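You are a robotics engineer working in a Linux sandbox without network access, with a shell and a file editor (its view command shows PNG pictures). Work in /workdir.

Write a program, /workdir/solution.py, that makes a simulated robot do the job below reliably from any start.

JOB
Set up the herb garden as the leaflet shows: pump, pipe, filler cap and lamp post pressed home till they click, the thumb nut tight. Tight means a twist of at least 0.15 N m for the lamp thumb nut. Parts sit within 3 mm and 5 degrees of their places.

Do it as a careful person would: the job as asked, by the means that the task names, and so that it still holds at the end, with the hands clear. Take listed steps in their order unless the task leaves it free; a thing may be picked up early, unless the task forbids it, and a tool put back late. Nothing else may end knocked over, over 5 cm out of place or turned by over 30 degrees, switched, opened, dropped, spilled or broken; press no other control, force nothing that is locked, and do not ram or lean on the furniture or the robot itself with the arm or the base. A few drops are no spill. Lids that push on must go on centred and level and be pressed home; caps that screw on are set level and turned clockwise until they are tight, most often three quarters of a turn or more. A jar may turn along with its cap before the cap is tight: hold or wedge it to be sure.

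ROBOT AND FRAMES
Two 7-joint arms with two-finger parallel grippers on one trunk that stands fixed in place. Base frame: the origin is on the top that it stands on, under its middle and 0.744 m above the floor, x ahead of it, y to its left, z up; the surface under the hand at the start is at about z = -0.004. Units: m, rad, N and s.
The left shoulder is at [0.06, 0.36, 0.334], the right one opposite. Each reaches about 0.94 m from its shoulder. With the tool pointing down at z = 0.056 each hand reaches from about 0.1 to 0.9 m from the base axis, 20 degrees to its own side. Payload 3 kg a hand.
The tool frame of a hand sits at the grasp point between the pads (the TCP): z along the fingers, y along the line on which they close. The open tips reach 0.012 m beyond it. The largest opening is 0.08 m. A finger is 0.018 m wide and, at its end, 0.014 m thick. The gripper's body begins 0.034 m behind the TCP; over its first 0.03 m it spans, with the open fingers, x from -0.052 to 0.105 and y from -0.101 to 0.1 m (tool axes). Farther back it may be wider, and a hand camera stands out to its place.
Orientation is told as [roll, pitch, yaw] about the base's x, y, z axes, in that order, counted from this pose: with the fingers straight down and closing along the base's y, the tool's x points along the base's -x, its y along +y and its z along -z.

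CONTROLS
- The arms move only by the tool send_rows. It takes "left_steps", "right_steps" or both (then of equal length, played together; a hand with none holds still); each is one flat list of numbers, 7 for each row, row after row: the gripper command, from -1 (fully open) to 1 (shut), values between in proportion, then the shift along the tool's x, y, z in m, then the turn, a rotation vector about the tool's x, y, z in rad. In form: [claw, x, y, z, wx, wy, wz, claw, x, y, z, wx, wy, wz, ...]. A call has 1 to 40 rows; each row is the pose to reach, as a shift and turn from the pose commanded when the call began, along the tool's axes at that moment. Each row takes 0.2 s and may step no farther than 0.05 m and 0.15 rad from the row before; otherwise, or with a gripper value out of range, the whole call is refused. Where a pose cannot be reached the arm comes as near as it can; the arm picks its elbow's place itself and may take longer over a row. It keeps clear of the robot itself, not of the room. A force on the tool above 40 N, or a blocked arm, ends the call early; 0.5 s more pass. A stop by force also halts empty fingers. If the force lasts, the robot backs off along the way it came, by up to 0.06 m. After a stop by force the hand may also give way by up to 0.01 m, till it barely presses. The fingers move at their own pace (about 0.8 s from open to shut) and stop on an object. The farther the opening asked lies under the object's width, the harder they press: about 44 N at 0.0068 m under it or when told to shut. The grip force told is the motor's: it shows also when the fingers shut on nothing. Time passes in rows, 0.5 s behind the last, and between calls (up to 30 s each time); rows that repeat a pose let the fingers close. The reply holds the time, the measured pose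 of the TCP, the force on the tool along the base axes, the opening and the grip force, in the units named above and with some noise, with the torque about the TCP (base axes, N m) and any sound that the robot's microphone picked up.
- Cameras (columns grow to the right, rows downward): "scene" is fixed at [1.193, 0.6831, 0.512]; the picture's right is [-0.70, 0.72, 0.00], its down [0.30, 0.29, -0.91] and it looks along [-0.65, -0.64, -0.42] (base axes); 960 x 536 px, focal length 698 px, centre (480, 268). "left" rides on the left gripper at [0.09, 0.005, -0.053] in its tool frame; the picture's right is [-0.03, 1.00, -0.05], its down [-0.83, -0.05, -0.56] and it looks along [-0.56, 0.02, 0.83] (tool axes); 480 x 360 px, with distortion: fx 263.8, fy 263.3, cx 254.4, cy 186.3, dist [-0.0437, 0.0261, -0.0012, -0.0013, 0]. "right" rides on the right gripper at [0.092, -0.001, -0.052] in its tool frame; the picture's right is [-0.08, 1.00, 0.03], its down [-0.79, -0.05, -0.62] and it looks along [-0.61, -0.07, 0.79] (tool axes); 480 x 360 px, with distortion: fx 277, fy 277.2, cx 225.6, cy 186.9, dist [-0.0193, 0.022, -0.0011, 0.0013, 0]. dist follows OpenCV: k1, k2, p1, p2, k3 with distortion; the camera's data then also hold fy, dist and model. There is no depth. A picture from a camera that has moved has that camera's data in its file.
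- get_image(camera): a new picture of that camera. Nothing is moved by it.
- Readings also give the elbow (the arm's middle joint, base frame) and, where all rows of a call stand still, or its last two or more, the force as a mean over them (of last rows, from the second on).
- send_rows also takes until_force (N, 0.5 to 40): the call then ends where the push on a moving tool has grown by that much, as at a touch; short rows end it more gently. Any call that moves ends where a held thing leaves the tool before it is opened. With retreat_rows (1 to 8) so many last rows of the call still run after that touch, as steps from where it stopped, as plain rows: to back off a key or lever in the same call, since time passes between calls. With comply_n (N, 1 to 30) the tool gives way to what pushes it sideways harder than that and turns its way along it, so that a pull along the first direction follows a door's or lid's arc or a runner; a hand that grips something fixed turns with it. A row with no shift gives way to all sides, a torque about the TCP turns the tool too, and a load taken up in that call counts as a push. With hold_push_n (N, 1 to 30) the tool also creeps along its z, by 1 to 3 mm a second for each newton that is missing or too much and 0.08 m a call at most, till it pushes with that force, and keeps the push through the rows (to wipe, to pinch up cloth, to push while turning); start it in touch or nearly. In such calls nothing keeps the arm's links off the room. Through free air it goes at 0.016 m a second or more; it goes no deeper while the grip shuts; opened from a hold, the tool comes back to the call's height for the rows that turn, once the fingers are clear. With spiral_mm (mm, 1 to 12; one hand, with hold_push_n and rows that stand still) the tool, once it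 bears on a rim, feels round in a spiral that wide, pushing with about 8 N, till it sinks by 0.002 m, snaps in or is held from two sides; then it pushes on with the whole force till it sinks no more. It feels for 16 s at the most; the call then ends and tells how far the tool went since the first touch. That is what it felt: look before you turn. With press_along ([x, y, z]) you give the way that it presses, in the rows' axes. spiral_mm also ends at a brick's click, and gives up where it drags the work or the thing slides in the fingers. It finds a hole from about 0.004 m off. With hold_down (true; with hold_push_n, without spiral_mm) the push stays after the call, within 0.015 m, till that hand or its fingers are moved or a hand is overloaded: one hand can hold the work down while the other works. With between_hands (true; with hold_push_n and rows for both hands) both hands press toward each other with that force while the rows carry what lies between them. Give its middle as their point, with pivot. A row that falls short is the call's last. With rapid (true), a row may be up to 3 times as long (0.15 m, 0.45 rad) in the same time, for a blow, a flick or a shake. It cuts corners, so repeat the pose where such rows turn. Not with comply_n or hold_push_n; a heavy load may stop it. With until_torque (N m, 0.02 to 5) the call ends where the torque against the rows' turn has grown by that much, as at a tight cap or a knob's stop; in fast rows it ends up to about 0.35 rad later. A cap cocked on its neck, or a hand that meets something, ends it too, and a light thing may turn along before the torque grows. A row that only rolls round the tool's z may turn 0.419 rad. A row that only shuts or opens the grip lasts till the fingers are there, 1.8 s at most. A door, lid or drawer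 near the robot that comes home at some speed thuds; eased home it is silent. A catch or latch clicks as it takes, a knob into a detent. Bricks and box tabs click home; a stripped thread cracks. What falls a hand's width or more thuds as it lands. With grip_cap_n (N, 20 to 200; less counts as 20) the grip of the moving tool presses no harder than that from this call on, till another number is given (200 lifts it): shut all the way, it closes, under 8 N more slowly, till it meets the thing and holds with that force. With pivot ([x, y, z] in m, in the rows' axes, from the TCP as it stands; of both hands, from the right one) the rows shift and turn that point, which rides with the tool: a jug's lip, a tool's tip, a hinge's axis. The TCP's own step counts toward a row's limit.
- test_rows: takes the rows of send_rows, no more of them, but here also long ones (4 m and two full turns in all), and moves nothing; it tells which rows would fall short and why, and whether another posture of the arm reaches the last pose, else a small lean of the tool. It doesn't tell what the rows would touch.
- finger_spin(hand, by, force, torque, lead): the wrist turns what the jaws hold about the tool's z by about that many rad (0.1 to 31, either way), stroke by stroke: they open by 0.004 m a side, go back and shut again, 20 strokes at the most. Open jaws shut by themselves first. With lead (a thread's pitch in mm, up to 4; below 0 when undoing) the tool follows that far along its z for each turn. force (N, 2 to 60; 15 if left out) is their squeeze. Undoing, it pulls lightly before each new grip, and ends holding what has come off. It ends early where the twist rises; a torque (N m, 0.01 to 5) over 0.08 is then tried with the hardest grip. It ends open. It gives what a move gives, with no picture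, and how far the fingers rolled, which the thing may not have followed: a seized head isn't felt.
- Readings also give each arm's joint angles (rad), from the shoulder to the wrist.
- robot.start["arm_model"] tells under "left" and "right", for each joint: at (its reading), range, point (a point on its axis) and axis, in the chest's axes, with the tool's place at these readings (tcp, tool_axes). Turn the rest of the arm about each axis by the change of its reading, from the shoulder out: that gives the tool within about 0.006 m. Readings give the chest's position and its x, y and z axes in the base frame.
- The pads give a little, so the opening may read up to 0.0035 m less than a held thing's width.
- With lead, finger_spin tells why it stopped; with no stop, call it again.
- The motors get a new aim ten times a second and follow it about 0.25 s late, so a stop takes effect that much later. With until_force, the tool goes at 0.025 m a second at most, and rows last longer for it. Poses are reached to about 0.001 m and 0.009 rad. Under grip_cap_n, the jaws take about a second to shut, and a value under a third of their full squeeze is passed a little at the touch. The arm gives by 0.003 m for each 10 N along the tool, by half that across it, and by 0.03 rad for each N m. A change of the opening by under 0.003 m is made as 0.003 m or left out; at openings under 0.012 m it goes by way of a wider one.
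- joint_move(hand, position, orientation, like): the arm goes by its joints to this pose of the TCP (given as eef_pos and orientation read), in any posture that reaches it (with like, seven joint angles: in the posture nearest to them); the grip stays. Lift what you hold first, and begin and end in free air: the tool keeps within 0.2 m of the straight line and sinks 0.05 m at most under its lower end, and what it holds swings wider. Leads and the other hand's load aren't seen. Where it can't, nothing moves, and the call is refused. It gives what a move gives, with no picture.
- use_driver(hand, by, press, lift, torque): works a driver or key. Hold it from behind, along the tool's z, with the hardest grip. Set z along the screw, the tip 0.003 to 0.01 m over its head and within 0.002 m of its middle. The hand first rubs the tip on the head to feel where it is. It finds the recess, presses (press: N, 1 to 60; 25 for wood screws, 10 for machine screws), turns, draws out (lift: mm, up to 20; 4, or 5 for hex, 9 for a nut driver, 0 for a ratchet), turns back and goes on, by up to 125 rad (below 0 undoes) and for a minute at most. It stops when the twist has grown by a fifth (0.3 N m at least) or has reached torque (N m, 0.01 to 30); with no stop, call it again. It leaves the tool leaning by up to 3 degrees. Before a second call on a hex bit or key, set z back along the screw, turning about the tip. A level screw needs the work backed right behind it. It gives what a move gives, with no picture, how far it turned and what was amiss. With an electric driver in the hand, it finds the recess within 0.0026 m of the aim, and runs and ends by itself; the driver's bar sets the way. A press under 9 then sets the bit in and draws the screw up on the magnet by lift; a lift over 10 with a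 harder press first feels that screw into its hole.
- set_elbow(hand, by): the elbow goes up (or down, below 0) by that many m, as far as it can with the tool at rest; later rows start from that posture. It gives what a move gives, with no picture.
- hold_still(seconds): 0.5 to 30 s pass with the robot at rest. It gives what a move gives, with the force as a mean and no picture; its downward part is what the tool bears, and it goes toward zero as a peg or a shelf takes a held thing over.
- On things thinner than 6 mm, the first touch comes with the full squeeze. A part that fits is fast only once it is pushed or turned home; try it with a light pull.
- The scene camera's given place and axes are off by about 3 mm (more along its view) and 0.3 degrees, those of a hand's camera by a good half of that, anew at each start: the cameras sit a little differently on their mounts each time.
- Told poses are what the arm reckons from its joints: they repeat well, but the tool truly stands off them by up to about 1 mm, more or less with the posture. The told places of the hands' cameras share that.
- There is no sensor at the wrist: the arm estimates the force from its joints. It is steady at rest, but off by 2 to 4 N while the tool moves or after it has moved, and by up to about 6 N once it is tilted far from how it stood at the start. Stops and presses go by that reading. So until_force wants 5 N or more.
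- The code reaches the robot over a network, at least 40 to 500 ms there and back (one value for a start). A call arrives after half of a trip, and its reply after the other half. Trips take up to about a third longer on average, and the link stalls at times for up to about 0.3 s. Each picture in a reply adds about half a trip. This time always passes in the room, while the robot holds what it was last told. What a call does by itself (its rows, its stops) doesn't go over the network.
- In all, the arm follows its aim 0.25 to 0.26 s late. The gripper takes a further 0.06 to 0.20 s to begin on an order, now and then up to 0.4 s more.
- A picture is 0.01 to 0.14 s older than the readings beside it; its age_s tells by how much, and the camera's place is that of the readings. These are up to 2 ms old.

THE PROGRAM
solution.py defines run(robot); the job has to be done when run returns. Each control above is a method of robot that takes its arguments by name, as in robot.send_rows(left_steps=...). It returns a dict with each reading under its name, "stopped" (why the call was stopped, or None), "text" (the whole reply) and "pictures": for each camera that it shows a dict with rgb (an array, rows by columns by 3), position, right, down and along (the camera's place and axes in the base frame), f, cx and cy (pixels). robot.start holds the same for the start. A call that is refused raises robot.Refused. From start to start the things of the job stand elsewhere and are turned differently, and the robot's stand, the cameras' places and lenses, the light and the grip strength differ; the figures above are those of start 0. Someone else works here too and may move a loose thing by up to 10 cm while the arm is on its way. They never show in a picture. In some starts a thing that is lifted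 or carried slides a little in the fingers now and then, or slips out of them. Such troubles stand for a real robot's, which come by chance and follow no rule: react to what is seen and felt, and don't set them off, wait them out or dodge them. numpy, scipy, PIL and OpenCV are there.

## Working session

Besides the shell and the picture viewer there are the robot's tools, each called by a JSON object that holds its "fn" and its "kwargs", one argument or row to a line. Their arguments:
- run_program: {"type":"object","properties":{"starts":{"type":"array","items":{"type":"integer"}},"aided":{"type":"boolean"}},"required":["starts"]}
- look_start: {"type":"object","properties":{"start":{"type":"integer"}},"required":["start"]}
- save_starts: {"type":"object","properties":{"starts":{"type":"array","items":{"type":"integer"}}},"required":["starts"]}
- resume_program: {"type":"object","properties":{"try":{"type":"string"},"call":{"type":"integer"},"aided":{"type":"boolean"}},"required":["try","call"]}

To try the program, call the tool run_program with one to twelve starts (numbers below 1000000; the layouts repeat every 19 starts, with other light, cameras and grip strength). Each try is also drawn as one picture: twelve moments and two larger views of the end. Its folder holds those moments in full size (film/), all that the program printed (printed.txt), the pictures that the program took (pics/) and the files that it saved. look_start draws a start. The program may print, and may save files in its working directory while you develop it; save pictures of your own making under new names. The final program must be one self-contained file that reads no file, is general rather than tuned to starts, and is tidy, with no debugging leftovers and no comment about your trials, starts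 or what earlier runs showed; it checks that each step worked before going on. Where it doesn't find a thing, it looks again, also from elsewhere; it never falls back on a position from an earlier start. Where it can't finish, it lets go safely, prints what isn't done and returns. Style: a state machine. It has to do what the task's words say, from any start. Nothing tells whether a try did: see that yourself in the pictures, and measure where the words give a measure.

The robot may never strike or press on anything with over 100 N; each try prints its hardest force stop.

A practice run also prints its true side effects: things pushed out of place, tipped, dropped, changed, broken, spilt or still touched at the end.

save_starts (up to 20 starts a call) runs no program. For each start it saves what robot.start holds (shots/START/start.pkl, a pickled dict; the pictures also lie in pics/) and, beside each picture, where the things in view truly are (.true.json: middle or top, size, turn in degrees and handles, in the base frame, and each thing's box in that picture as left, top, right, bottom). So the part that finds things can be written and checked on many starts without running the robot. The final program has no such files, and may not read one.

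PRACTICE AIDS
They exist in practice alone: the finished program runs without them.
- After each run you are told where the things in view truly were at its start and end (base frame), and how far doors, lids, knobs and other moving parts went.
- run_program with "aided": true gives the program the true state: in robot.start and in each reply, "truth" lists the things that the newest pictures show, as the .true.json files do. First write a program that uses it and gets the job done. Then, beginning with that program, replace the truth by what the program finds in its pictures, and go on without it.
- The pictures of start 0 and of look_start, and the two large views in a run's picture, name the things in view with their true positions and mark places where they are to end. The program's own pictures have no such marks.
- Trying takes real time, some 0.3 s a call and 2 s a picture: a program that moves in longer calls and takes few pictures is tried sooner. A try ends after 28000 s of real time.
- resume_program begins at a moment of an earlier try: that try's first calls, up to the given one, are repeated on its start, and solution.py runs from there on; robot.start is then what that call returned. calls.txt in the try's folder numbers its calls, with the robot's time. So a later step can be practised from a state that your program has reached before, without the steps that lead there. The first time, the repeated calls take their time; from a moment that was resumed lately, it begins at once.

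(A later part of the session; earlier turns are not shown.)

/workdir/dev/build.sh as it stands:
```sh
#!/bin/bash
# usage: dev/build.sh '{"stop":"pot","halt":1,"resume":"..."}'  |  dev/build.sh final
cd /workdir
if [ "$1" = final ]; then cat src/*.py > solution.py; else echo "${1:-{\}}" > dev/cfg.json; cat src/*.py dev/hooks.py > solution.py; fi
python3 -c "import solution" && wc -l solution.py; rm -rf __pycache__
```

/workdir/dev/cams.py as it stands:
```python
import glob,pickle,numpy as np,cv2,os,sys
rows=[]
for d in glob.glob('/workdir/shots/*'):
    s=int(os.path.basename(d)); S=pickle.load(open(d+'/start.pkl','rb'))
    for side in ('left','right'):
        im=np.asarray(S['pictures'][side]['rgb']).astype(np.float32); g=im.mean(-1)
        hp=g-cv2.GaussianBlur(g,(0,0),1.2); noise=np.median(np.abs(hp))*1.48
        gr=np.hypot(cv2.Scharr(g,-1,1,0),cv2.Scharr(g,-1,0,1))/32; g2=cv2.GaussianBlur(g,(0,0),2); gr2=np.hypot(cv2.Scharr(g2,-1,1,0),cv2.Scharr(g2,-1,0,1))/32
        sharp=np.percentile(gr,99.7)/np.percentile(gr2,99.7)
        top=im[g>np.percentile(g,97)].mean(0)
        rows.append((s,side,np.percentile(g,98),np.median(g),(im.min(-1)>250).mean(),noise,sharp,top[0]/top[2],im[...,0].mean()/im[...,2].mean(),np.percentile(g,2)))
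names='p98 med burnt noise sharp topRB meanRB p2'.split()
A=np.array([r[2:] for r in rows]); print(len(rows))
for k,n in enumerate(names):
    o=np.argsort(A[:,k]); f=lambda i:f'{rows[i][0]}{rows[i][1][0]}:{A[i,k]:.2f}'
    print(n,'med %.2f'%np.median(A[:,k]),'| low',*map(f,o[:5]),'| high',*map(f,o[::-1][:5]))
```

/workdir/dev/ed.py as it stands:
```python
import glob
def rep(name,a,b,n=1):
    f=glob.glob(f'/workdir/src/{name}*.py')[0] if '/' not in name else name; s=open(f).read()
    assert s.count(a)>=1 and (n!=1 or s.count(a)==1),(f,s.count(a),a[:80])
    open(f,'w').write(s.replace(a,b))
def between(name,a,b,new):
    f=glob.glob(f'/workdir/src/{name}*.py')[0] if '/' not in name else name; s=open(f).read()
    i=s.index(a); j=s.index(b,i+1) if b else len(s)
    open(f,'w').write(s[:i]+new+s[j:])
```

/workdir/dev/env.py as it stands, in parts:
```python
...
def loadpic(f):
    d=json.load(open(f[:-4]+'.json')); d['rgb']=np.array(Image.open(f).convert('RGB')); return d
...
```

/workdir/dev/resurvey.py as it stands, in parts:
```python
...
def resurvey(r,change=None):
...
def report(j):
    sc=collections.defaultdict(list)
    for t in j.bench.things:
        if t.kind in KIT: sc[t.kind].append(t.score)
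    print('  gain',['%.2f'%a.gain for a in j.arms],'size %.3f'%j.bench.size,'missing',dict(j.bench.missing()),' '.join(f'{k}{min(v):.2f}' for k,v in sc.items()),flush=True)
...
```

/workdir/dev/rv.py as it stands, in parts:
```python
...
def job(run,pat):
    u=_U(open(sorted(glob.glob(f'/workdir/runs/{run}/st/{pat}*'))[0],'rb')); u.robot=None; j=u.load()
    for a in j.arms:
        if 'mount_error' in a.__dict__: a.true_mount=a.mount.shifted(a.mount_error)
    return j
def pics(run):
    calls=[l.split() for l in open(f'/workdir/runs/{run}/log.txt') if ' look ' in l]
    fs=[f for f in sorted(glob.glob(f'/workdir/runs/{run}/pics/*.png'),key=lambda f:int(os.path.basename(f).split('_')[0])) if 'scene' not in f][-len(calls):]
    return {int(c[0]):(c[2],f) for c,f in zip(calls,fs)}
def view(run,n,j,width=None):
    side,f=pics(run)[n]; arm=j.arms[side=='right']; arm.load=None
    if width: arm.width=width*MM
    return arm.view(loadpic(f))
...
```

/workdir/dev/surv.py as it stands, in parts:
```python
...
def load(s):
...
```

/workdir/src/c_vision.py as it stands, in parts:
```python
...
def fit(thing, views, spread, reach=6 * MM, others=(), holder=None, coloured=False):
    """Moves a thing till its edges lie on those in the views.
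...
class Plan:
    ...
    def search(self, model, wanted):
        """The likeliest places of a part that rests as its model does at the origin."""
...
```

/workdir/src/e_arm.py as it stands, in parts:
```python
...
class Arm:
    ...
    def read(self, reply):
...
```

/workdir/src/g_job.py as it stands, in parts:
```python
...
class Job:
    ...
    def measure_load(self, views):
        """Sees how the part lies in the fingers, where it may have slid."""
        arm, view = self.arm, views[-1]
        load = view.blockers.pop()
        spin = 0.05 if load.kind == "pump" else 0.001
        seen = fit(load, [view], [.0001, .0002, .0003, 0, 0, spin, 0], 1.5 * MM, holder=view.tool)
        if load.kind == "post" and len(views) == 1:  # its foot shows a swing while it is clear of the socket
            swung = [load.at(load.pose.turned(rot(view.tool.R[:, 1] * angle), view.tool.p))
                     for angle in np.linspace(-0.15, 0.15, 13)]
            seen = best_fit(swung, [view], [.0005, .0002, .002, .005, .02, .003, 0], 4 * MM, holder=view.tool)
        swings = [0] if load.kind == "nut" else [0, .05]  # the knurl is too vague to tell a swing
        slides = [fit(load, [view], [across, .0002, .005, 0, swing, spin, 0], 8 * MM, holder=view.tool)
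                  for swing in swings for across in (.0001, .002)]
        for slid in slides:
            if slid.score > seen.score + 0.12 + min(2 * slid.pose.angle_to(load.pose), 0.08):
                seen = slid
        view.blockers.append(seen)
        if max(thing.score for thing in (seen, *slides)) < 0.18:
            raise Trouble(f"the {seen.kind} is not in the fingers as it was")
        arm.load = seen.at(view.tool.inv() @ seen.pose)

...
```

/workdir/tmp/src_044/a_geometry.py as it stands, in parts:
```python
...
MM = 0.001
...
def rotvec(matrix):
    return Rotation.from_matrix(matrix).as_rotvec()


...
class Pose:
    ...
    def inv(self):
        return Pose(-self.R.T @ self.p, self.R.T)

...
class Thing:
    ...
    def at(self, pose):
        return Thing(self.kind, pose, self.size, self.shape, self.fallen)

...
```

{"fn": "save_starts", "kwargs": {
  "starts": [360,361,362,363,364,365,366,367,368,369,370,371,372,373,374,375,376,377,378,379]
}}

```text
shots/360: start.pkl, pics/000_scene.true.json, pics/000_right.true.json, pics/000_left.true.json
shots/361: start.pkl, pics/000_scene.true.json, pics/000_right.true.json, pics/000_left.true.json
shots/362: start.pkl, pics/000_scene.true.json, pics/000_right.true.json, pics/000_left.true.json
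shots/363: start.pkl, pics/000_scene.true.json, pics/000_right.true.json, pics/000_left.true.json
shots/364: start.pkl, pics/000_scene.true.json, pics/000_right.true.json, pics/000_left.true.json
shots/365: start.pkl, pics/000_scene.true.json, pics/000_right.true.json, pics/000_left.true.json
shots/366: start.pkl, pics/000_scene.true.json, pics/000_right.true.json, pics/000_left.true.json
shots/367: start.pkl, pics/000_scene.true.json, pics/000_right.true.json, pics/000_left.true.json
shots/368: start.pkl, pics/000_scene.true.json, pics/000_right.true.json, pics/000_left.true.json
shots/369: start.pkl, pics/000_scene.true.json, pics/000_right.true.json, pics/000_left.true.json
shots/370: start.pkl, pics/000_scene.true.json, pics/000_right.true.json, pics/000_left.true.json
shots/371: start.pkl, pics/000_scene.true.json, pics/000_right.true.json, pics/000_left.true.json
shots/372: start.pkl, pics/000_scene.true.json, pics/000_right.true.json, pics/000_left.true.json
shots/373: start.pkl, pics/000_scene.true.json, pics/000_right.true.json, pics/000_left.true.json
shots/374: start.pkl, pics/000_scene.true.json, pics/000_right.true.json, pics/000_left.true.json
shots/375: start.pkl, pics/000_scene.true.json, pics/000_right.true.json, pics/000_left.true.json
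shots/376: start.pkl, pics/000_scene.true.json, pics/000_right.true.json, pics/000_left.true.json
shots/377: start.pkl, pics/000_scene.true.json, pics/000_right.true.json, pics/000_left.true.json
shots/378: start.pkl, pics/000_scene.true.json, pics/000_right.true.json, pics/000_left.true.json
shots/379: start.pkl, pics/000_scene.true.json, pics/000_right.true.json, pics/000_left.true.json
```

{"fn": "save_starts", "kwargs": {
  "starts": [380,381,382,383,384,385,386,387,388,389,390,391,392,393,394,395,396,397,398,399]
}}

```text
shots/380: start.pkl, pics/000_scene.true.json, pics/000_right.true.json, pics/000_left.true.json
shots/381: start.pkl, pics/000_scene.true.json, pics/000_right.true.json, pics/000_left.true.json
shots/382: start.pkl, pics/000_scene.true.json, pics/000_right.true.json, pics/000_left.true.json
shots/383: start.pkl, pics/000_scene.true.json, pics/000_right.true.json, pics/000_left.true.json
shots/384: start.pkl, pics/000_scene.true.json, pics/000_right.true.json, pics/000_left.true.json
shots/385: start.pkl, pics/000_scene.true.json, pics/000_right.true.json, pics/000_left.true.json
shots/386: start.pkl, pics/000_scene.true.json, pics/000_right.true.json, pics/000_left.true.json
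shots/387: start.pkl, pics/000_scene.true.json, pics/000_right.true.json, pics/000_left.true.json
shots/388: start.pkl, pics/000_scene.true.json, pics/000_right.true.json, pics/000_left.true.json
shots/389: start.pkl, pics/000_scene.true.json, pics/000_right.true.json, pics/000_left.true.json
shots/390: start.pkl, pics/000_scene.true.json, pics/000_right.true.json, pics/000_left.true.json
shots/391: start.pkl, pics/000_scene.true.json, pics/000_right.true.json, pics/000_left.true.json
shots/392: start.pkl, pics/000_scene.true.json, pics/000_right.true.json, pics/000_left.true.json
shots/393: start.pkl, pics/000_scene.true.json, pics/000_right.true.json, pics/000_left.true.json
shots/394: start.pkl, pics/000_scene.true.json, pics/000_right.true.json, pics/000_left.true.json
shots/395: start.pkl, pics/000_scene.true.json, pics/000_right.true.json, pics/000_left.true.json
shots/396: start.pkl, pics/000_scene.true.json, pics/000_right.true.json, pics/000_left.true.json
shots/397: start.pkl, pics/000_scene.true.json, pics/000_right.true.json, pics/000_left.true.json
shots/398: start.pkl, pics/000_scene.true.json, pics/000_right.true.json, pics/000_left.true.json
shots/399: start.pkl, pics/000_scene.true.json, pics/000_right.true.json, pics/000_left.true.json
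```

```bash
cd /workdir; sed -i 's/g>np.percentile(g,97)/g>=np.percentile(g,97)/' dev/cams.py; dev/py dev/cams.py; awk '/^HAND_OVER pump/{p=1} /^SURVEY/{if(p)q=1} /^CARRY/{q=0} /^CHOOSE pipe/{exit} p&&!q' runs/047_start127/log.txt | cut -c1-170 | head -75
```

```text
240
p98 med 235.67 | low 307r:174.67 352l:184.67 355r:187.33 18r:193.00 372r:193.33 | high 325l:255.00 329l:255.00 310l:255.00 8r:255.00 5r:255.00
med med 100.83 | low 355r:75.33 309l:76.67 363l:80.33 376r:80.67 19r:81.00 | high 325l:146.33 310l:133.33 356l:133.00 308l:129.00 313l:127.33
burnt med 0.00 | low 399l:0.00 399r:0.00 396r:0.00 356r:0.00 341r:0.00 | high 8r:0.09 356l:0.07 310l:0.07 308l:0.07 325l:0.07
noise med 2.07 | low 332r:1.22 397l:1.24 9l:1.30 363r:1.33 316r:1.36 | high 303l:3.35 350l:3.35 339r:3.27 398r:3.17 302l:3.16
sharp med 2.19 | low 352l:1.65 333r:1.67 341r:1.69 316r:1.71 374r:1.72 | high 17l:2.82 17r:2.74 14l:2.71 303l:2.71 8r:2.71
topRB med 1.02 | low 306l:0.89 361r:0.92 396r:0.94 387r:0.94 346r:0.94 | high 4r:1.19 380l:1.18 16r:1.16 317r:1.15 305r:1.15
meanRB med 1.47 | low 7r:1.16 346r:1.16 387r:1.17 311r:1.17 376r:1.19 | high 5l:1.94 336r:1.91 308r:1.85 309l:1.82 333r:1.80
p2 med 12.67 | low 376r:5.67 343l:6.00 342r:6.67 381r:7.33 318r:7.67 | high 322r:28.67 370l:23.67 5l:22.67 333r:22.00 336l:20.00
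HAND_OVER pump call 43 t109 wall273
  44 t113 L n17  p(508.8,262.4,326.8) F(-1,-0,-0) w43.7 g35
  45 t117 R n18  p(551.7,133.6,420.0) F(-2,0,0) w60.0 g0.1
  46 t118 R n3  p(541.9,162.9,395.7) F(-2,-1,0) w60.0 g0.1
  47 look right
    fit hand_over pump s0.53 d(-0.0,0.0,0.3) a(0.0,1.2,-0.1) -> p(506.6,269.4,308.7) tilt53.3
  48 t120 R n4  p(535.5,182.9,339.5) F(-1,-0,1) w60.0 g0.1
  49 look right
    fit hand_over pump s0.60 d(-1.7,0.0,0.5) a(-0.2,0.4,-0.3) -> p(507.0,268.1,309.8) tilt53.7
  50 t122 R n3  p(528.0,206.1,357.7) F(-2,-1,-1) w25.0 g0.1
  51 t124 R n8 {'until_force': 6} p(520.6,228.5,340.7) F(-3,-1,0) w25.0 g0
  52 t126 R n2 {'grip_cap_n': 200} p(520.5,228.3,340.4) F(-3,-1,0) w7.7 g35
  53 t128 L n2  p(508.7,262.5,326.4) F(-1,-0,1) w63.7 g0.1
  54 t129 L n5  p(482.8,337.7,387.3) F(-1,2,1) w63.7 g0.1
  55 t132 L n11  p(439.8,579.4,310.4) F(-1,1,0) w63.7 g0.1
CARRY pump call 55 t132 wall305
  56 t136 R n17  p(493.7,90.0,170.8) F(-1,-1,1) w7.7 g35
  57 look right
    fit measure_load pump s0.50 d(0.0,-0.0,0.2) a(0.0,0.0,1.9) -> p(494.2,90.4,118.7) tilt0.2
    fit measure_load pump s0.70 d(-0.0,0.0,2.6) a(0.0,-0.0,-0.5) -> p(494.2,90.5,116.3) tilt0.2
    fit measure_load pump s0.67 d(-0.8,-0.1,3.7) a(0.0,0.0,-0.7) -> p(495.0,90.6,115.2) tilt0.2
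    fit measure_load pump s0.67 d(-0.0,0.0,2.7) a(0.0,-0.2,-0.6) -> p(494.4,90.5,116.2) tilt0.3
    fit measure_load pump s0.83 d(-2.8,0.0,3.4) a(0.0,3.4,-0.6) -> p(493.9,90.4,115.6) tilt3.4
    fit host tank s0.89 d(-0.2,0.5,-0.3) a(-0.0,0.0,-0.1) -> p(474.5,31.5,0.4) tilt0.0
    fit host tank s0.89 d(-0.2,0.5,-0.3) a(-0.0,0.0,-0.1) -> p(474.5,31.5,0.4) tilt0.0
    fit host bay s0.60 d(0.1,-0.3,0.0) a(0.0,-0.0,0.1) -> p(494.0,90.6,7.8) tilt0.0
    fit host bay s0.60 d(0.1,-0.3,0.0) a(0.0,-0.0,0.1) -> p(494.0,90.6,7.8) tilt0.0
  58 t139 R n7  p(494.1,90.6,88.3) F(-2,1,0) w7.7 g36
  59 look right
    fit measure_load pump s0.71 d(-0.0,0.0,-0.1) a(0.0,-0.0,0.3) -> p(494.7,91.0,33.9) tilt0.2
    fit host tank s0.85 d(0.4,0.2,-0.5) a(-0.0,0.0,-0.1) -> p(474.9,31.8,-0.2) tilt0.0
    fit host tank s0.85 d(0.4,0.2,-0.5) a(-0.0,0.0,-0.1) -> p(474.9,31.8,-0.2) tilt0.0
    fit host bay s0.65 d(-0.1,0.0,0.0) a(-0.0,-0.0,0.0) -> p(494.4,90.9,7.2) tilt0.0
    fit host bay s0.65 d(-0.1,0.0,0.0) a(-0.0,-0.0,0.0) -> p(494.4,90.9,7.2) tilt0.0
INSERT pump call 59 t139 wall316
    seated(494.2,90.8,61.7) polar(0.80,0.63,0.06,-0.00,-0.00,-1.40) seat(494.4,90.9,7.2)
  60 t141 R n3  p(494.2,90.5,77.3) F(-1,1,1) w7.7 g35
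  61 t143 R n8 {'until_force': 6} p(493.9,90.8,65.9) F(-2,1,2) w7.7 g35
  62 t145 R n7 {'until_force': 6} p(494.0,91.0,65.8) F(-3,0,2) w7.7 g35 >> stopped in row 5 (right hand): the force on the tool changed by as much as was asked; the comma
  63 t147 R n7 {'until_force': 8} p(494.0,91.1,65.7) F(-3,1,3) w7.7 g35 >> stopped in row 4 (right hand): the force on the tool changed by as much as was asked; the comma
PRESS pump call 63 t147 wall326
  64 t150 R n22 {'until_force': 22} p(495.0,91.4,66.0) F(-2,-1,5) w7.7 g35 >> stopped in row 13 (right hand): the force on the tool changed by as much as was asked; the c
  65 t154 R n26 {'until_force': 30} p(494.8,91.2,65.1) F(-1,-0,5) w7.7 g34 >> stopped in row 16 (right hand): the force on the tool changed by as much as was asked; the c
  66 t158 R n29 {'until_force': 37} p(494.8,91.6,64.4) F(-4,-2,5) w7.8 g35 >> stopped in row 19 (right hand): the force on the tool passed its limit at 42 N (the readings
  67 t175 R n5 {'hold_push_n': 30, 'spiral_mm': 1} p(495.1,90.3,63.8) F(-2,1,5) w7.8 g35 >> the right tool went since the first touch: [0.0001, -0.001, -0.0004]
  68 t176 Rjoint_move n0  p(495.3,90.9,64.6) F(-2,-0,3) w7.8 g34
!! TROUBLE the pump did not click
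RECOVER pump call 68 t176 wall373
  69 t177 Ljoint_move n0  p(439.6,579.4,310.7) F(-1,1,0) w63.7 g0.1
  70 t178 L n2  p(439.6,579.4,310.7) F(-1,1,0) w72.7 g0.1
  71 t179 Rjoint_move n0  p(495.3,91.1,64.9) F(-3,-1,2) w7.8 g35
  72 t181 R n4  p(496.1,91.3,134.1) F(-1,0,-2) w7.8 g35
CARRY pump call 94 t213 wall427
  95 t218 R n15  p(493.7,90.7,172.9) F(-1,1,1) w7.7 g35
  96 look right
    fit measure_load pump s0.68 d(0.0,-0.0,0.2) a(0.0,0.0,-1.9) -> p(494.2,91.4,118.0) tilt0.1
    fit measure_load pump s0.83 d(-2.1,0.0,0.1) a(0.0,3.5,-1.8) -> p(493.0,91.1,118.2) tilt3.4
    fit host tank s0.89 d(-0.3,0.2,0.3) a(0.0,0.0,0.0) -> p(474.5,31.9,0.2) tilt0.0
    fit host tank s0.89 d(-0.3,0.2,0.3) a(0.0,0.0,0.0) -> p(474.5,31.9,0.2) tilt0.0
    fit host bay s0.67 d(0.1,0.1,0.0) a(0.0,-0.0,0.1) -> p(494.1,91.1,7.6) tilt0.0
    fit host bay s0.67 d(0.1,0.1,0.0) a(0.0,-0.0,0.1) -> p(494.1,91.1,7.6) tilt0.0
  97 t221 R n7  p(493.9,90.8,88.2) F(-2,0,2) w7.7 g35
  98 look right
    fit measure_load pump s0.69 d(-0.0,-0.1,0.0) a(0.0,-0.0,-0.1) -> p(494.3,91.0,33.4) tilt0.1
    fit measure_load pump s0.81 d(-2.1,-0.0,-0.2) a(0.0,3.2,0.0) -> p(493.4,90.9,33.8) tilt3.1
    fit host tank s0.82 d(0.2,0.1,-0.4) a(-0.0,0.0,-0.1) -> p(474.8,32.1,-0.2) tilt0.0
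    fit host tank s0.82 d(0.2,0.1,-0.4) a(-0.0,0.0,-0.1) -> p(474.8,32.1,-0.2) tilt0.0
    fit host bay s0.72 d(-0.0,-0.2,-0.0) a(0.0,-0.0,0.1) -> p(494.4,91.0,7.2) tilt0.0
    fit host bay s0.72 d(-0.0,-0.2,-0.0) a(0.0,-0.0,0.1) -> p(494.4,91.0,7.2) tilt0.0
INSERT pump call 98 t221 wall439
    seated(494.2,91.0,61.8) polar(0.80,0.63,0.06,-0.00,-0.00,-1.43) seat(494.4,91.0,7.2)
  99 t222 R n3  p(494.0,90.9,77.5) F(-1,1,2) w7.7 g34
  100 t225 R n8 {'until_force': 6} p(494.2,90.9,66.4) F(-1,1,1) w7.7 g35
  101 t227 R n7 {'until_force': 6} p(494.4,91.2,64.9) F(-2,0,3) w7.7 g34 >> stopped in row 6 (right hand): the force on the tool changed by as much as was asked; the comm
PRESS pump call 101 t227 wall446
```

```bash
cd /workdir; cat > tmp/sw.py <<'E'
import glob,re,collections
n=collections.Counter()
for f in sorted(glob.glob('/workdir/runs/0[34]*/log.txt')):
    L=open(f).read().split('\n'); i=0
    while i<len(L):
        if 'fit measure_load' in L[i]:
            k=i
            while 'fit measure_load' in L[k] or 'fit best post' in L[k]: k+=1
            G=[re.search(r'(\w+) s([\d.]+) d\((.*?)\)(?: a\((.*?)\))?',l).groups() for l in L[i:k]]
            kind=G[0][0]; n[kind]+=1
            if len(G)>1 and G[1][3] is None: G=G[1:]
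            s0=float(G[0][1]); plain=[g for g in G[1:] if abs(float(g[3].split(',')[1]))<1]; sw=[g for g in G[1:] if abs(float(g[3].split(',')[1]))>=1]
            if sw:
                base=max([s0]+[float(g[1]) for g in plain]); b=max(sw,key=lambda g:float(g[1]))
                if float(b[1])-base>0.08: print(f.split('/')[-2],L[i-1].split()[0],kind,'s0',s0,'plain',base,'swing',b[1:],'gain %.2f'%(float(b[1])-base))
            i=k
        i+=1
print(n)
E
python3 tmp/sw.py
```

```text
031_start24 324 plug s0 0.4 plain 0.4 swing ('0.63', '-0.6,0.2,0.6', '-0.0,3.6,0.0') gain 0.23
031_start52 368 plug s0 0.24 plain 0.24 swing ('0.41', '0.7,0.2,1.6', '-0.0,-5.8,-0.0') gain 0.17
031_start52 370 plug s0 0.23 plain 0.23 swing ('0.37', '0.0,0.1,1.7', '-0.0,-5.7,-0.0') gain 0.14
032_start44 288 plug s0 0.39 plain 0.39 swing ('0.52', '-0.0,0.0,1.3', '-0.0,-1.8,-0.0') gain 0.13
032_start44 290 plug s0 0.31 plain 0.31 swing ('0.47', '-0.0,-0.0,1.4', '0.0,-1.9,0.0') gain 0.16
032_start44 568 lamp s0 0.18 plain 0.34 swing ('0.73', '-0.5,-0.0,0.7', '0.0,6.8,0.0') gain 0.39
039_start76 278 plug s0 0.19 plain 0.19 swing ('0.33', '-0.0,0.1,1.2', '-0.0,-2.4,-0.0') gain 0.14
039_start81 289 plug s0 0.49 plain 0.49 swing ('0.68', '-1.0,-0.0,0.1', '0.0,3.9,-0.0') gain 0.19
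039_start81 291 plug s0 0.48 plain 0.48 swing ('0.62', '-2.6,0.0,1.6', '-0.0,3.8,0.0') gain 0.14
039_start88 481 lamp s0 0.45 plain 0.45 swing ('0.79', '-0.2,-0.0,0.8', '0.0,4.2,0.0') gain 0.34
039_start89 57 pump s0 0.68 plain 0.68 swing ('0.84', '-2.5,-0.1,1.8', '0.0,4.2,-0.3') gain 0.16
039_start89 59 pump s0 0.71 plain 0.71 swing ('0.83', '-2.5,-0.1,1.3', '0.0,3.8,0.0') gain 0.12
039_start89 96 pump s0 0.7 plain 0.7 swing ('0.84', '-1.8,-0.0,-0.5', '0.0,2.6,0.2') gain 0.14
039_start89 184 pump s0 0.67 plain 0.67 swing ('0.84', '-0.0,-0.0,0.3', '0.0,2.3,0.6') gain 0.17
039_start89 186 pump s0 0.69 plain 0.69 swing ('0.83', '-0.0,-0.1,0.5', '0.0,1.9,0.5') gain 0.14
039_start90 302 plug s0 0.18 plain 0.18 swing ('0.36', '0.0,-0.3,-1.7', '0.0,8.9,-0.0') gain 0.18
039_start90 304 plug s0 0.12 plain 0.12 swing ('0.36', '0.0,-0.3,-2.0', '0.0,8.6,-0.0') gain 0.24
041_start100 301 plug s0 0.4 plain 0.4 swing ('0.64', '-1.9,0.0,-0.4', '-0.0,3.6,0.0') gain 0.24
041_start109 308 plug s0 0.16 plain 0.32 swing ('0.49', '0.0,-0.2,-4.4', '0.0,8.8,-0.0') gain 0.17
041_start84 255 plug s0 0.34 plain 0.34 swing ('0.46', '0.6,-0.0,-3.5', '0.0,1.5,-0.0') gain 0.12
043_start101 295 plug s0 0.55 plain 0.55 swing ('0.68', '-1.5,-0.0,0.3', '0.0,3.3,-0.0') gain 0.13
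043_start101 297 plug s0 0.46 plain 0.46 swing ('0.62', '-1.7,-0.0,0.5', '0.0,3.6,-0.0') gain 0.16
043_start103 145 pot s0 0.54 plain 0.54 swing ('0.71', '-1.3,0.0,1.4', '-0.0,-1.0,-0.0') gain 0.17
043_start103 212 pot s0 0.36 plain 0.36 swing ('0.53', '-1.0,0.1,1.1', '-0.0,-1.4,-0.0') gain 0.17
043_start103 501 gauge s0 0.5 plain 0.5 swing ('0.63', '0.8,-0.0,-3.1', '0.0,-1.2,-0.0') gain 0.13
043_start103 560 lamp s0 0.59 plain 0.59 swing ('0.78', '0.0,-0.1,0.6', '0.0,2.0,-0.0') gain 0.19
043_start108 177 pot s0 0.45 plain 0.45 swing ('0.57', '-2.2,-0.1,1.7', '0.0,-1.0,0.0') gain 0.12
046_start114 269 plug s0 0.29 plain 0.29 swing ('0.43', '0.7,0.1,0.8', '-0.0,-1.2,-0.0') gain 0.14
046_start118 239 pot s0 0.42 plain 0.42 swing ('0.56', '-2.7,0.0,2.0', '0.0,-1.5,0.0') gain 0.14
046_start119 298 plug s0 0.52 plain 0.52 swing ('0.68', '-2.3,0.1,0.7', '-0.0,3.1,0.0') gain 0.16
046_start119 300 plug s0 0.45 plain 0.45 swing ('0.58', '-2.3,0.0,1.5', '-0.0,3.2,0.0') gain 0.13
047_start122 124 pot s0 0.52 plain 0.52 swing ('0.65', '-1.3,0.0,1.7', '-0.0,-1.7,-0.0') gain 0.13
047_start122 126 pot s0 0.49 plain 0.49 swing ('0.63', '-1.4,0.1,1.5', '-0.0,-1.8,-0.0') gain 0.14
047_start124 376 dome s0 0.66 plain 0.66 swing ('0.79', '1.4,-0.0,-1.6', '-0.0,-1.0,-0.0') gain 0.13
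047_start126 500 lamp s0 0.2 plain 0.38 swing ('0.80', '-0.1,0.1,0.1', '0.0,7.0,0.0') gain 0.42
047_start127 57 pump s0 0.5 plain 0.7 swing ('0.83', '-2.8,0.0,3.4', '0.0,3.4,-0.6') gain 0.13
047_start127 96 pump s0 0.68 plain 0.68 swing ('0.83', '-2.1,0.0,0.1', '0.0,3.5,-1.8') gain 0.15
047_start127 98 pump s0 0.69 plain 0.69 swing ('0.81', '-2.1,-0.0,-0.2', '0.0,3.2,0.0') gain 0.12
047_start127 613 lamp s0 0.59 plain 0.59 swing ('0.72', '0.0,-0.1,0.2', '-0.0,1.9,-0.0') gain 0.13
047_start128 310 plug s0 0.15 plain 0.37 swing ('0.46', '0.0,0.1,-3.4', '-0.0,7.3,0.0') gain 0.09
047_start128 511 lamp s0 0.37 plain 0.37 swing ('0.85', '-0.3,0.0,0.4', '-0.0,4.2,0.0') gain 0.48
Counter({'pot': 504, 'plug': 494, 'dome': 474, 'pump': 144, 'pipe': 124, 'deck': 124, 'cap': 112, 'post': 110, 'gauge': 108, 'lamp': 106, 'nut': 106})
```

```bash
cd /workdir; cat > tmp/sw2.py <<'E'
exec(open('/workdir/dev/rv.py').read())
for kind in ('pump','lamp','deck','pipe','cap'):
  rows=[]
  for f in sorted(glob.glob(f'/workdir/runs/0[34]*/st/*_carry_{kind}.pkl')):
    r=f.split('/')[-3]
    if r<'036': continue
    try:
        j=job(r,os.path.basename(f)); n0=int(os.path.basename(f)[:4]); P=pics(r); ns=[k for k in sorted(P) if k>n0][:2]
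        arm=j.arm
        for n in ns:
            v=arm.view(loadpic(P[n][1])); load=v.blockers.pop(); spin=.05 if kind=='pump' else .001
            seen=fit(load,[v],[.0001,.0002,.0003,0,0,spin,0],1.5*MM,holder=v.tool)
            S=[fit(load,[v],[a,.0002,.005,0,s,spin,0],8*MM,holder=v.tool) for s in (0,.05) for a in (.0001,.002)]
            base=max(t.score for t in (seen,*S[:2])); b=max(S[2:],key=lambda t:t.score)
            rows.append((b.score-base,r,n,seen.score,base,b.score,57.3*(rotvec((b.pose@load.pose.inv()).R)@v.tool.R)[1]))
    except Exception as e: pass
  rows.sort(reverse=True); print(kind,len(rows))
  for x in rows[:16 if kind=='pump' else 10 if kind=='lamp' else 4]: print('  %.2f %s %d seen %.2f base %.2f swing %.2f angle %.1f'%x)
E
dev/py tmp/sw2.py
```

```text
pump 124
  0.16 039_start89 57 seen 0.68 base 0.68 swing 0.84 angle 4.2
  0.16 039_start89 94 seen 0.65 base 0.69 swing 0.84 angle 3.4
  0.15 039_start89 59 seen 0.68 base 0.68 swing 0.83 angle 3.8
  0.15 047_start127 96 seen 0.68 base 0.68 swing 0.83 angle 3.5
  0.13 039_start89 186 seen 0.69 base 0.69 swing 0.82 angle 2.7
  0.13 047_start127 57 seen 0.50 base 0.70 swing 0.83 angle 3.4
  0.12 039_start89 96 seen 0.69 base 0.71 swing 0.84 angle 2.7
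  0.11 047_start127 98 seen 0.71 base 0.71 swing 0.82 angle 3.2
  0.11 039_start89 184 seen 0.68 base 0.73 swing 0.84 angle 2.3
  0.10 047_start127 59 seen 0.43 base 0.71 swing 0.81 angle 2.8
  0.10 043_start110 46 seen 0.42 base 0.60 swing 0.69 angle -1.5
  0.06 042_start94 58 seen 0.69 base 0.71 swing 0.77 angle 1.6
  0.05 041_start91 46 seen 0.53 base 0.70 swing 0.75 angle -0.9
  0.04 041_start105 111 seen 0.73 base 0.74 swing 0.79 angle 2.3
  0.04 047_start125 44 seen 0.70 base 0.73 swing 0.78 angle 2.2
  0.03 041_start87 44 seen 0.78 base 0.79 swing 0.82 angle 1.2
lamp 84
  0.43 047_start126 500 seen 0.20 base 0.38 swing 0.80 angle 6.9
  0.38 047_start128 511 seen 0.37 base 0.47 swing 0.85 angle 4.2
  0.34 047_start128 513 seen 0.33 base 0.39 swing 0.73 angle 4.2
  0.32 047_start126 502 seen 0.13 base 0.37 swing 0.69 angle 7.0
  0.32 039_start88 481 seen 0.45 base 0.47 swing 0.79 angle 4.2
  0.27 039_start88 483 seen 0.33 base 0.43 swing 0.70 angle 4.2
  0.19 043_start103 560 seen 0.59 base 0.59 swing 0.78 angle 2.0
  0.17 043_start103 562 seen 0.53 base 0.55 swing 0.73 angle 2.1
  0.12 047_start127 613 seen 0.59 base 0.60 swing 0.72 angle 1.9
  0.10 047_start127 615 seen 0.62 base 0.62 swing 0.72 angle 1.9
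deck 96
  0.08 042_start96 263 seen 0.49 base 0.70 swing 0.78 angle 0.5
  0.06 039_start89 257 seen 0.76 base 0.77 swing 0.83 angle -0.3
  0.05 047_start122 102 seen 0.77 base 0.78 swing 0.83 angle -0.3
  0.05 047_start121 122 seen 0.75 base 0.77 swing 0.81 angle 0.3
pipe 100
  0.09 041_start100 96 seen 0.27 base 0.57 swing 0.66 angle 3.4
  0.06 041_start100 94 seen 0.21 base 0.67 swing 0.73 angle 4.2
  0.05 042_start93 140 seen 0.11 base 0.13 swing 0.18 angle 4.1
  0.04 046_start119 94 seen 0.40 base 0.68 swing 0.73 angle 0.7
cap 94
  0.03 039_start81 397 seen 0.42 base 0.42 swing 0.45 angle 3.3
  0.03 041_start82 408 seen 0.46 base 0.52 swing 0.55 angle 2.8
  0.02 043_start111 464 seen 0.41 base 0.47 swing 0.50 angle -1.0
  0.02 039_start76 382 seen 0.45 base 0.56 swing 0.58 angle -0.6
```

```bash
cd /workdir; cat > tmp/sw2.py <<'E'
exec(open('/workdir/dev/rv.py').read())
for kind in ('pump','lamp'):
  n_=0
  for f in sorted(glob.glob(f'/workdir/runs/0[34]*/st/*_carry_{kind}.pkl')):
    r=f.split('/')[-3]
    if r<'036': continue
    try:
        j=job(r,os.path.basename(f)); n0=int(os.path.basename(f)[:4]); P=pics(r); ns=[k for k in sorted(P) if k>n0][:2]
        arm=j.arm
        for n in ns:
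            v=arm.view(loadpic(P[n][1])); load=v.blockers.pop(); spin=.05 if kind=='pump' else .001; n_+=1
            seen=s0=fit(load,[v],[.0001,.0002,.0003,0,0,spin,0],1.5*MM,holder=v.tool)
            S=[fit(load,[v],[a,.0002,.005,0,s,spin,0],8*MM,holder=v.tool) for s in (0,.05) for a in (.0001,.002)]
            for s in S:
                if s.score>seen.score+.07: seen=s
            if seen is not s0: print(kind,r,n,'%.2f -> %.2f'%(s0.score,seen.score),S.index(seen),'foot',(seen.pose.p-load.pose.p)@v.tool.R*1e3,'a %.1f'%(57.3*(rotvec((seen.pose@load.pose.inv()).R)@v.tool.R)[1]))
            arm.load=seen.at(v.tool.inv()@seen.pose)
    except Exception as e: pass
  print(n_)
E
dev/py tmp/sw2.py
```

```text
pump 039_start76 44 0.55 -> 0.77 1 foot [ 1.67  0.36 -1.71] a 0.0
pump 039_start76 46 0.69 -> 0.77 3 foot [-0.08  0.05  0.  ] a 0.8
pump 039_start80 44 0.62 -> 0.71 0 foot [0.04 0.07 1.33] a 0.0
pump 039_start89 57 0.68 -> 0.84 3 foot [ 1.29 -0.06  1.65] a 4.2
pump 039_start89 94 0.65 -> 0.84 3 foot [ 1.15 -0.08 -0.9 ] a 3.4
pump 039_start89 146 0.68 -> 0.85 1 foot [ 1.17 -0.13  0.19] a 0.0
pump 039_start89 184 0.68 -> 0.84 2 foot [ 2.16 -0.01  0.22] a 2.3
pump 041_start100 44 0.56 -> 0.81 0 foot [0.06 0.09 2.33] a 0.0
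pump 041_start91 44 0.54 -> 0.78 0 foot [0.05 0.02 5.61] a 0.0
pump 042_start94 58 0.69 -> 0.77 3 foot [-0.22  0.06  0.62] a 1.6
pump 042_start95 50 0.11 -> 0.18 2 foot [-3.39  0.04  3.31] a -3.5
pump 042_start95 122 0.76 -> 0.84 1 foot [-0.78 -0.03  0.94] a 0.0
pump 043_start108 59 0.63 -> 0.79 1 foot [-1.79 -0.19  1.87] a 0.0
pump 043_start110 44 0.53 -> 0.77 0 foot [-0.02 -0.01  4.68] a -0.0
pump 043_start110 46 0.59 -> 0.69 3 foot [ 0.28  0.04 -1.1 ] a -1.4
pump 046_start117 44 0.49 -> 0.71 0 foot [-0.01 -0.04  3.93] a -0.0
pump 046_start117 46 0.55 -> 0.62 1 foot [-0.97  0.23  0.59] a -0.0
pump 046_start118 44 0.62 -> 0.73 0 foot [ 0.04 -0.06  1.44] a 0.0
pump 047_start125 44 0.70 -> 0.78 3 foot [ 1.16 -0.07  0.01] a 2.2
pump 047_start127 57 0.50 -> 0.83 3 foot [ 0.27 -0.    3.33] a 3.4
pump 047_start127 96 0.68 -> 0.77 2 foot [ 0.86 -0.02 -0.43] a 0.9
pump 047_start127 149 0.50 -> 0.80 0 foot [0.05 0.09 3.53] a 0.0
124
lamp 039_start88 481 0.45 -> 0.77 2 foot [ 0.98 -0.   -1.64] a 4.3
lamp 039_start89 672 0.51 -> 0.58 3 foot [ 0.37 -0.16  0.09] a -0.7
lamp 041_start100 496 0.66 -> 0.77 1 foot [ 0.74 -0.   -0.44] a -0.0
lamp 043_start101 607 0.12 -> 0.25 1 foot [ 2.52  0.36 -4.57] a -0.0
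lamp 043_start103 560 0.59 -> 0.78 2 foot [ 0.5  -0.06 -0.45] a 2.0
lamp 043_start111 812 0.49 -> 0.57 2 foot [-0.19  0.03 -0.04] a -0.9
lamp 047_start126 500 0.20 -> 0.80 2 foot [ 1.54  0.13 -3.71] a 7.0
lamp 047_start127 613 0.59 -> 0.72 2 foot [ 0.49 -0.16 -0.76] a 1.9
lamp 047_start128 511 0.37 -> 0.83 2 foot [ 0.96  0.01 -1.99] a 4.3
84
```

```bash
cd /workdir; sed -i 's/for s in S:$/for s in S[::-1]:/' tmp/sw2.py; dev/py tmp/sw2.py
```

```text
pump 039_start76 44 0.55 -> 0.77 3 foot [ 2.05  0.33 -1.54] a 1.7
pump 039_start80 44 0.62 -> 0.71 1 foot [0.51 0.07 0.62] a 0.0
pump 039_start89 57 0.68 -> 0.84 3 foot [ 1.29 -0.06  1.65] a 4.2
pump 039_start89 94 0.65 -> 0.84 3 foot [ 1.15 -0.08 -0.9 ] a 3.4
pump 039_start89 146 0.68 -> 0.85 3 foot [ 1.56 -0.12  0.1 ] a 1.2
pump 039_start89 184 0.68 -> 0.84 3 foot [ 2.27 -0.01  0.27] a 2.9
pump 041_start100 44 0.56 -> 0.80 3 foot [0.71 0.07 1.95] a 0.9
pump 041_start91 44 0.54 -> 0.80 3 foot [0.72 0.   5.09] a 0.8
pump 041_start91 46 0.66 -> 0.74 3 foot [ 0.2   0.01 -0.87] a -1.2
pump 042_start94 58 0.69 -> 0.77 3 foot [-0.22  0.06  0.62] a 1.6
pump 042_start95 50 0.11 -> 0.18 2 foot [-3.39  0.04  3.31] a -3.5
pump 042_start95 122 0.76 -> 0.83 2 foot [-1.11 -0.03  0.99] a -1.1
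pump 043_start108 59 0.63 -> 0.79 3 foot [-1.5  -0.2   1.99] a 1.1
pump 043_start110 44 0.53 -> 0.79 3 foot [-0.15 -0.01  4.91] a 0.2
pump 043_start110 46 0.58 -> 0.68 3 foot [ 0.32  0.05 -1.21] a -1.4
pump 046_start117 44 0.49 -> 0.68 3 foot [-0.37  0.14  4.53] a 0.7
pump 046_start117 46 0.54 -> 0.65 3 foot [-1.05  0.19  0.55] a -0.8
pump 046_start118 44 0.62 -> 0.69 3 foot [ 0.85 -0.08  0.76] a 1.2
pump 047_start125 44 0.70 -> 0.78 3 foot [ 1.16 -0.07  0.01] a 2.2
pump 047_start127 57 0.50 -> 0.83 3 foot [ 0.27 -0.    3.33] a 3.4
pump 047_start127 96 0.68 -> 0.83 3 foot [ 1.25 -0.04 -0.05] a 3.5
pump 047_start127 149 0.50 -> 0.83 3 foot [0.84 0.12 2.86] a 1.0
124
lamp 039_start88 481 0.45 -> 0.79 3 foot [ 0.82 -0.   -1.56] a 4.2
lamp 039_start89 672 0.51 -> 0.58 3 foot [ 0.37 -0.16  0.09] a -0.7
lamp 041_start100 496 0.66 -> 0.77 3 foot [ 0.72 -0.   -0.44] a -0.1
lamp 043_start101 607 0.12 -> 0.23 3 foot [ 1.22  0.27 -4.76] a -2.3
lamp 043_start103 560 0.59 -> 0.78 3 foot [ 0.58 -0.05 -0.49] a 2.1
lamp 043_start111 812 0.49 -> 0.57 3 foot [-0.28  0.02  0.01] a -0.9
lamp 047_start126 500 0.20 -> 0.80 3 foot [ 1.38  0.13 -3.61] a 6.9
lamp 047_start127 613 0.59 -> 0.72 3 foot [ 0.59 -0.16 -0.82] a 2.0
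lamp 047_start128 511 0.37 -> 0.85 3 foot [ 0.75  0.   -1.88] a 4.2
84
```

```bash
cd /workdir; cat > tmp/p.py <<'E'
exec(open('/workdir/dev/ed.py').read())
rep('g','''        for slid in slides:
            if slid.score''','''        if load.kind in ("pump", "lamp"):  # their straight edges tell even a slight swing
            seen = max(seen, *slides, key=lambda thing: thing.score - 0.07 * (thing in slides))
        for slid in slides:
            if slid.score''')
E
python3 tmp/p.py; cat > tmp/stress.py <<'E'
__name__='x'; exec(open('/workdir/dev/resurvey.py').read())
rng=np.random.default_rng(0); u8=lambda a:np.clip(a,0,255).astype(np.uint8)
C={'dark':lambda s,a:u8(a*.5+rng.normal(0,1.5,a.shape)),'bright':lambda s,a:u8(a*1.35),'gamma+':lambda s,a:u8(255*(a/255)**1.35),'gamma-':lambda s,a:u8(255*(a/255)**.75),
 'warm':lambda s,a:u8(a*np.array([1.08,1,.86])),'cold':lambda s,a:u8(a*np.array([.88,1,1.1])),'green':lambda s,a:u8(a*np.array([.93,1.07,.93])),'blur':lambda s,a:cv2.GaussianBlur(a,(0,0),1.1),'noise':lambda s,a:u8(a+rng.normal(0,6,a.shape))}
r=sys.argv[1]
for n,c in C.items():
    print(r,n,end='')
    try: report(resurvey(r,c)[0])
    except Exception as e: print('  FAIL',repr(e))
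E
(dev/py tmp/stress.py 047_start124 > tmp/s1.txt 2>&1 &) ; dev/py tmp/stress.py 046_start117 > tmp/s2.txt 2>&1; sleep 20; cat tmp/s1.txt tmp/s2.txt
```

```text
047_start124 dark  gain ['1.89', '2.08'] size 1.045 missing {} tank0.85 deck0.89 leaflet0.94 cap0.89 post0.83 dome0.78 pot0.68 lamp0.80 plug0.75 pump0.79 nut0.73 stand0.73 gauge0.67 pipe0.57
047_start124 bright  gain ['1.00', '1.00'] size 1.045 missing {} tank0.71 deck0.91 leaflet0.91 dome0.75 pot0.70 post0.81 plug0.76 pump0.82 nut0.75 stand0.74 lamp0.72 gauge0.65 cap0.62 pipe0.61
047_start124 gamma+  gain ['1.00', '1.08'] size 1.044 missing {} tank0.86 deck0.90 leaflet0.95 cap0.88 post0.83 dome0.79 lamp0.82 pot0.64 plug0.72 nut0.73 stand0.73 pump0.77 gauge0.69 pipe0.53
047_start124 gamma-  gain ['1.00', '1.01'] size 1.045 missing {} tank0.84 deck0.89 leaflet0.94 cap0.89 post0.83 dome0.76 pot0.69 plug0.75 lamp0.79 pump0.81 stand0.74 nut0.74 gauge0.66 pipe0.58
047_start124 warm  gain ['1.00', '1.06'] size 1.045 missing {} tank0.84 deck0.90 leaflet0.94 cap0.90 dome0.77 post0.83 pot0.68 lamp0.80 plug0.75 pump0.80 stand0.74 nut0.74 gauge0.69 pipe0.57
047_start124 cold  gain ['1.00', '1.05'] size 1.045 missing {} tank0.84 deck0.90 leaflet0.94 cap0.89 dome0.78 post0.83 pot0.69 plug0.75 lamp0.80 pump0.80 nut0.74 stand0.74 gauge0.66 pipe0.56
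047_start124 green  gain ['1.00', '1.06'] size 1.045 missing {} tank0.84 deck0.90 leaflet0.94 cap0.89 dome0.78 post0.83 pot0.68 lamp0.80 plug0.75 pump0.80 nut0.74 stand0.73 gauge0.67 pipe0.56
047_start124 blur  gain ['1.00', '1.04'] size 1.044 missing {} tank0.80 deck0.85 leaflet0.94 cap0.83 dome0.69 post0.79 plug0.68 lamp0.75 pot0.60 pump0.75 stand0.66 nut0.61 gauge0.64 pipe0.47
047_start124 noise  gain ['1.00', '1.04'] size 1.045 missing {} tank0.84 deck0.89 leaflet0.94 cap0.89 post0.83 dome0.76 pot0.67 lamp0.80 plug0.74 pump0.79 stand0.73 nut0.73 gauge0.67 pipe0.57
046_start117 dark  gain ['2.09', '2.01'] size 0.979 missing {} tank0.86 deck0.87 leaflet0.89 pump0.82 stand0.81 dome0.75 plug0.69 post0.76 cap0.75 lamp0.74 pot0.67 gauge0.64 nut0.60 pipe0.57
046_start117 bright  gain ['1.00', '1.00'] size 0.979 missing {'stand': 1} tank0.77 deck0.89 leaflet0.87 pump0.84 dome0.69 plug0.73 pot0.69 post0.71 cap0.69 nut0.63 gauge0.62 lamp0.59 pipe0.57
046_start117 gamma+  gain ['1.08', '1.02'] size 0.978 missing {} tank0.88 deck0.88 stand0.83 dome0.75 pump0.79 plug0.66 post0.76 lamp0.76 leaflet0.75 cap0.74 pot0.64 gauge0.65 nut0.61 pipe0.55
046_start117 gamma-  gain ['1.02', '1.00'] size 0.979 missing {} tank0.84 deck0.85 leaflet0.88 pump0.82 dome0.75 plug0.71 stand0.76 post0.76 cap0.74 pot0.68 lamp0.71 gauge0.62 nut0.60 pipe0.58
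046_start117 warm  gain ['1.06', '1.04'] size 0.978 missing {} tank0.85 deck0.87 leaflet0.89 pump0.82 stand0.80 dome0.75 plug0.70 post0.76 cap0.74 lamp0.73 pot0.68 gauge0.64 nut0.60 pipe0.57
046_start117 cold  gain ['1.05', '1.01'] size 0.979 missing {} tank0.86 deck0.87 leaflet0.89 pump0.82 stand0.82 dome0.76 plug0.69 post0.76 cap0.74 lamp0.73 pot0.68 gauge0.63 nut0.61 pipe0.56
046_start117 green  gain ['1.07', '1.02'] size 0.979 missing {} tank0.86 deck0.88 leaflet0.89 pump0.82 stand0.81 dome0.75 plug0.69 post0.76 cap0.74 lamp0.73 pot0.67 gauge0.63 nut0.61 pipe0.56
046_start117 blur  gain ['1.04', '1.01'] size 0.978 missing {} tank0.81 deck0.81 leaflet0.87 pump0.78 stand0.76 dome0.70 post0.74 plug0.61 lamp0.68 cap0.67 pot0.61 gauge0.57 pipe0.48 nut0.47
046_start117 noise  gain ['1.04', '1.00'] size 0.978 missing {} tank0.86 deck0.86 leaflet0.89 stand0.81 pump0.81 dome0.75 plug0.67 post0.76 cap0.75 lamp0.74 pot0.67 gauge0.64 nut0.60 pipe0.56
```

```bash
cd /workdir; dev/build.sh '{"halt":8}'
```

```text
2294 solution.py
```

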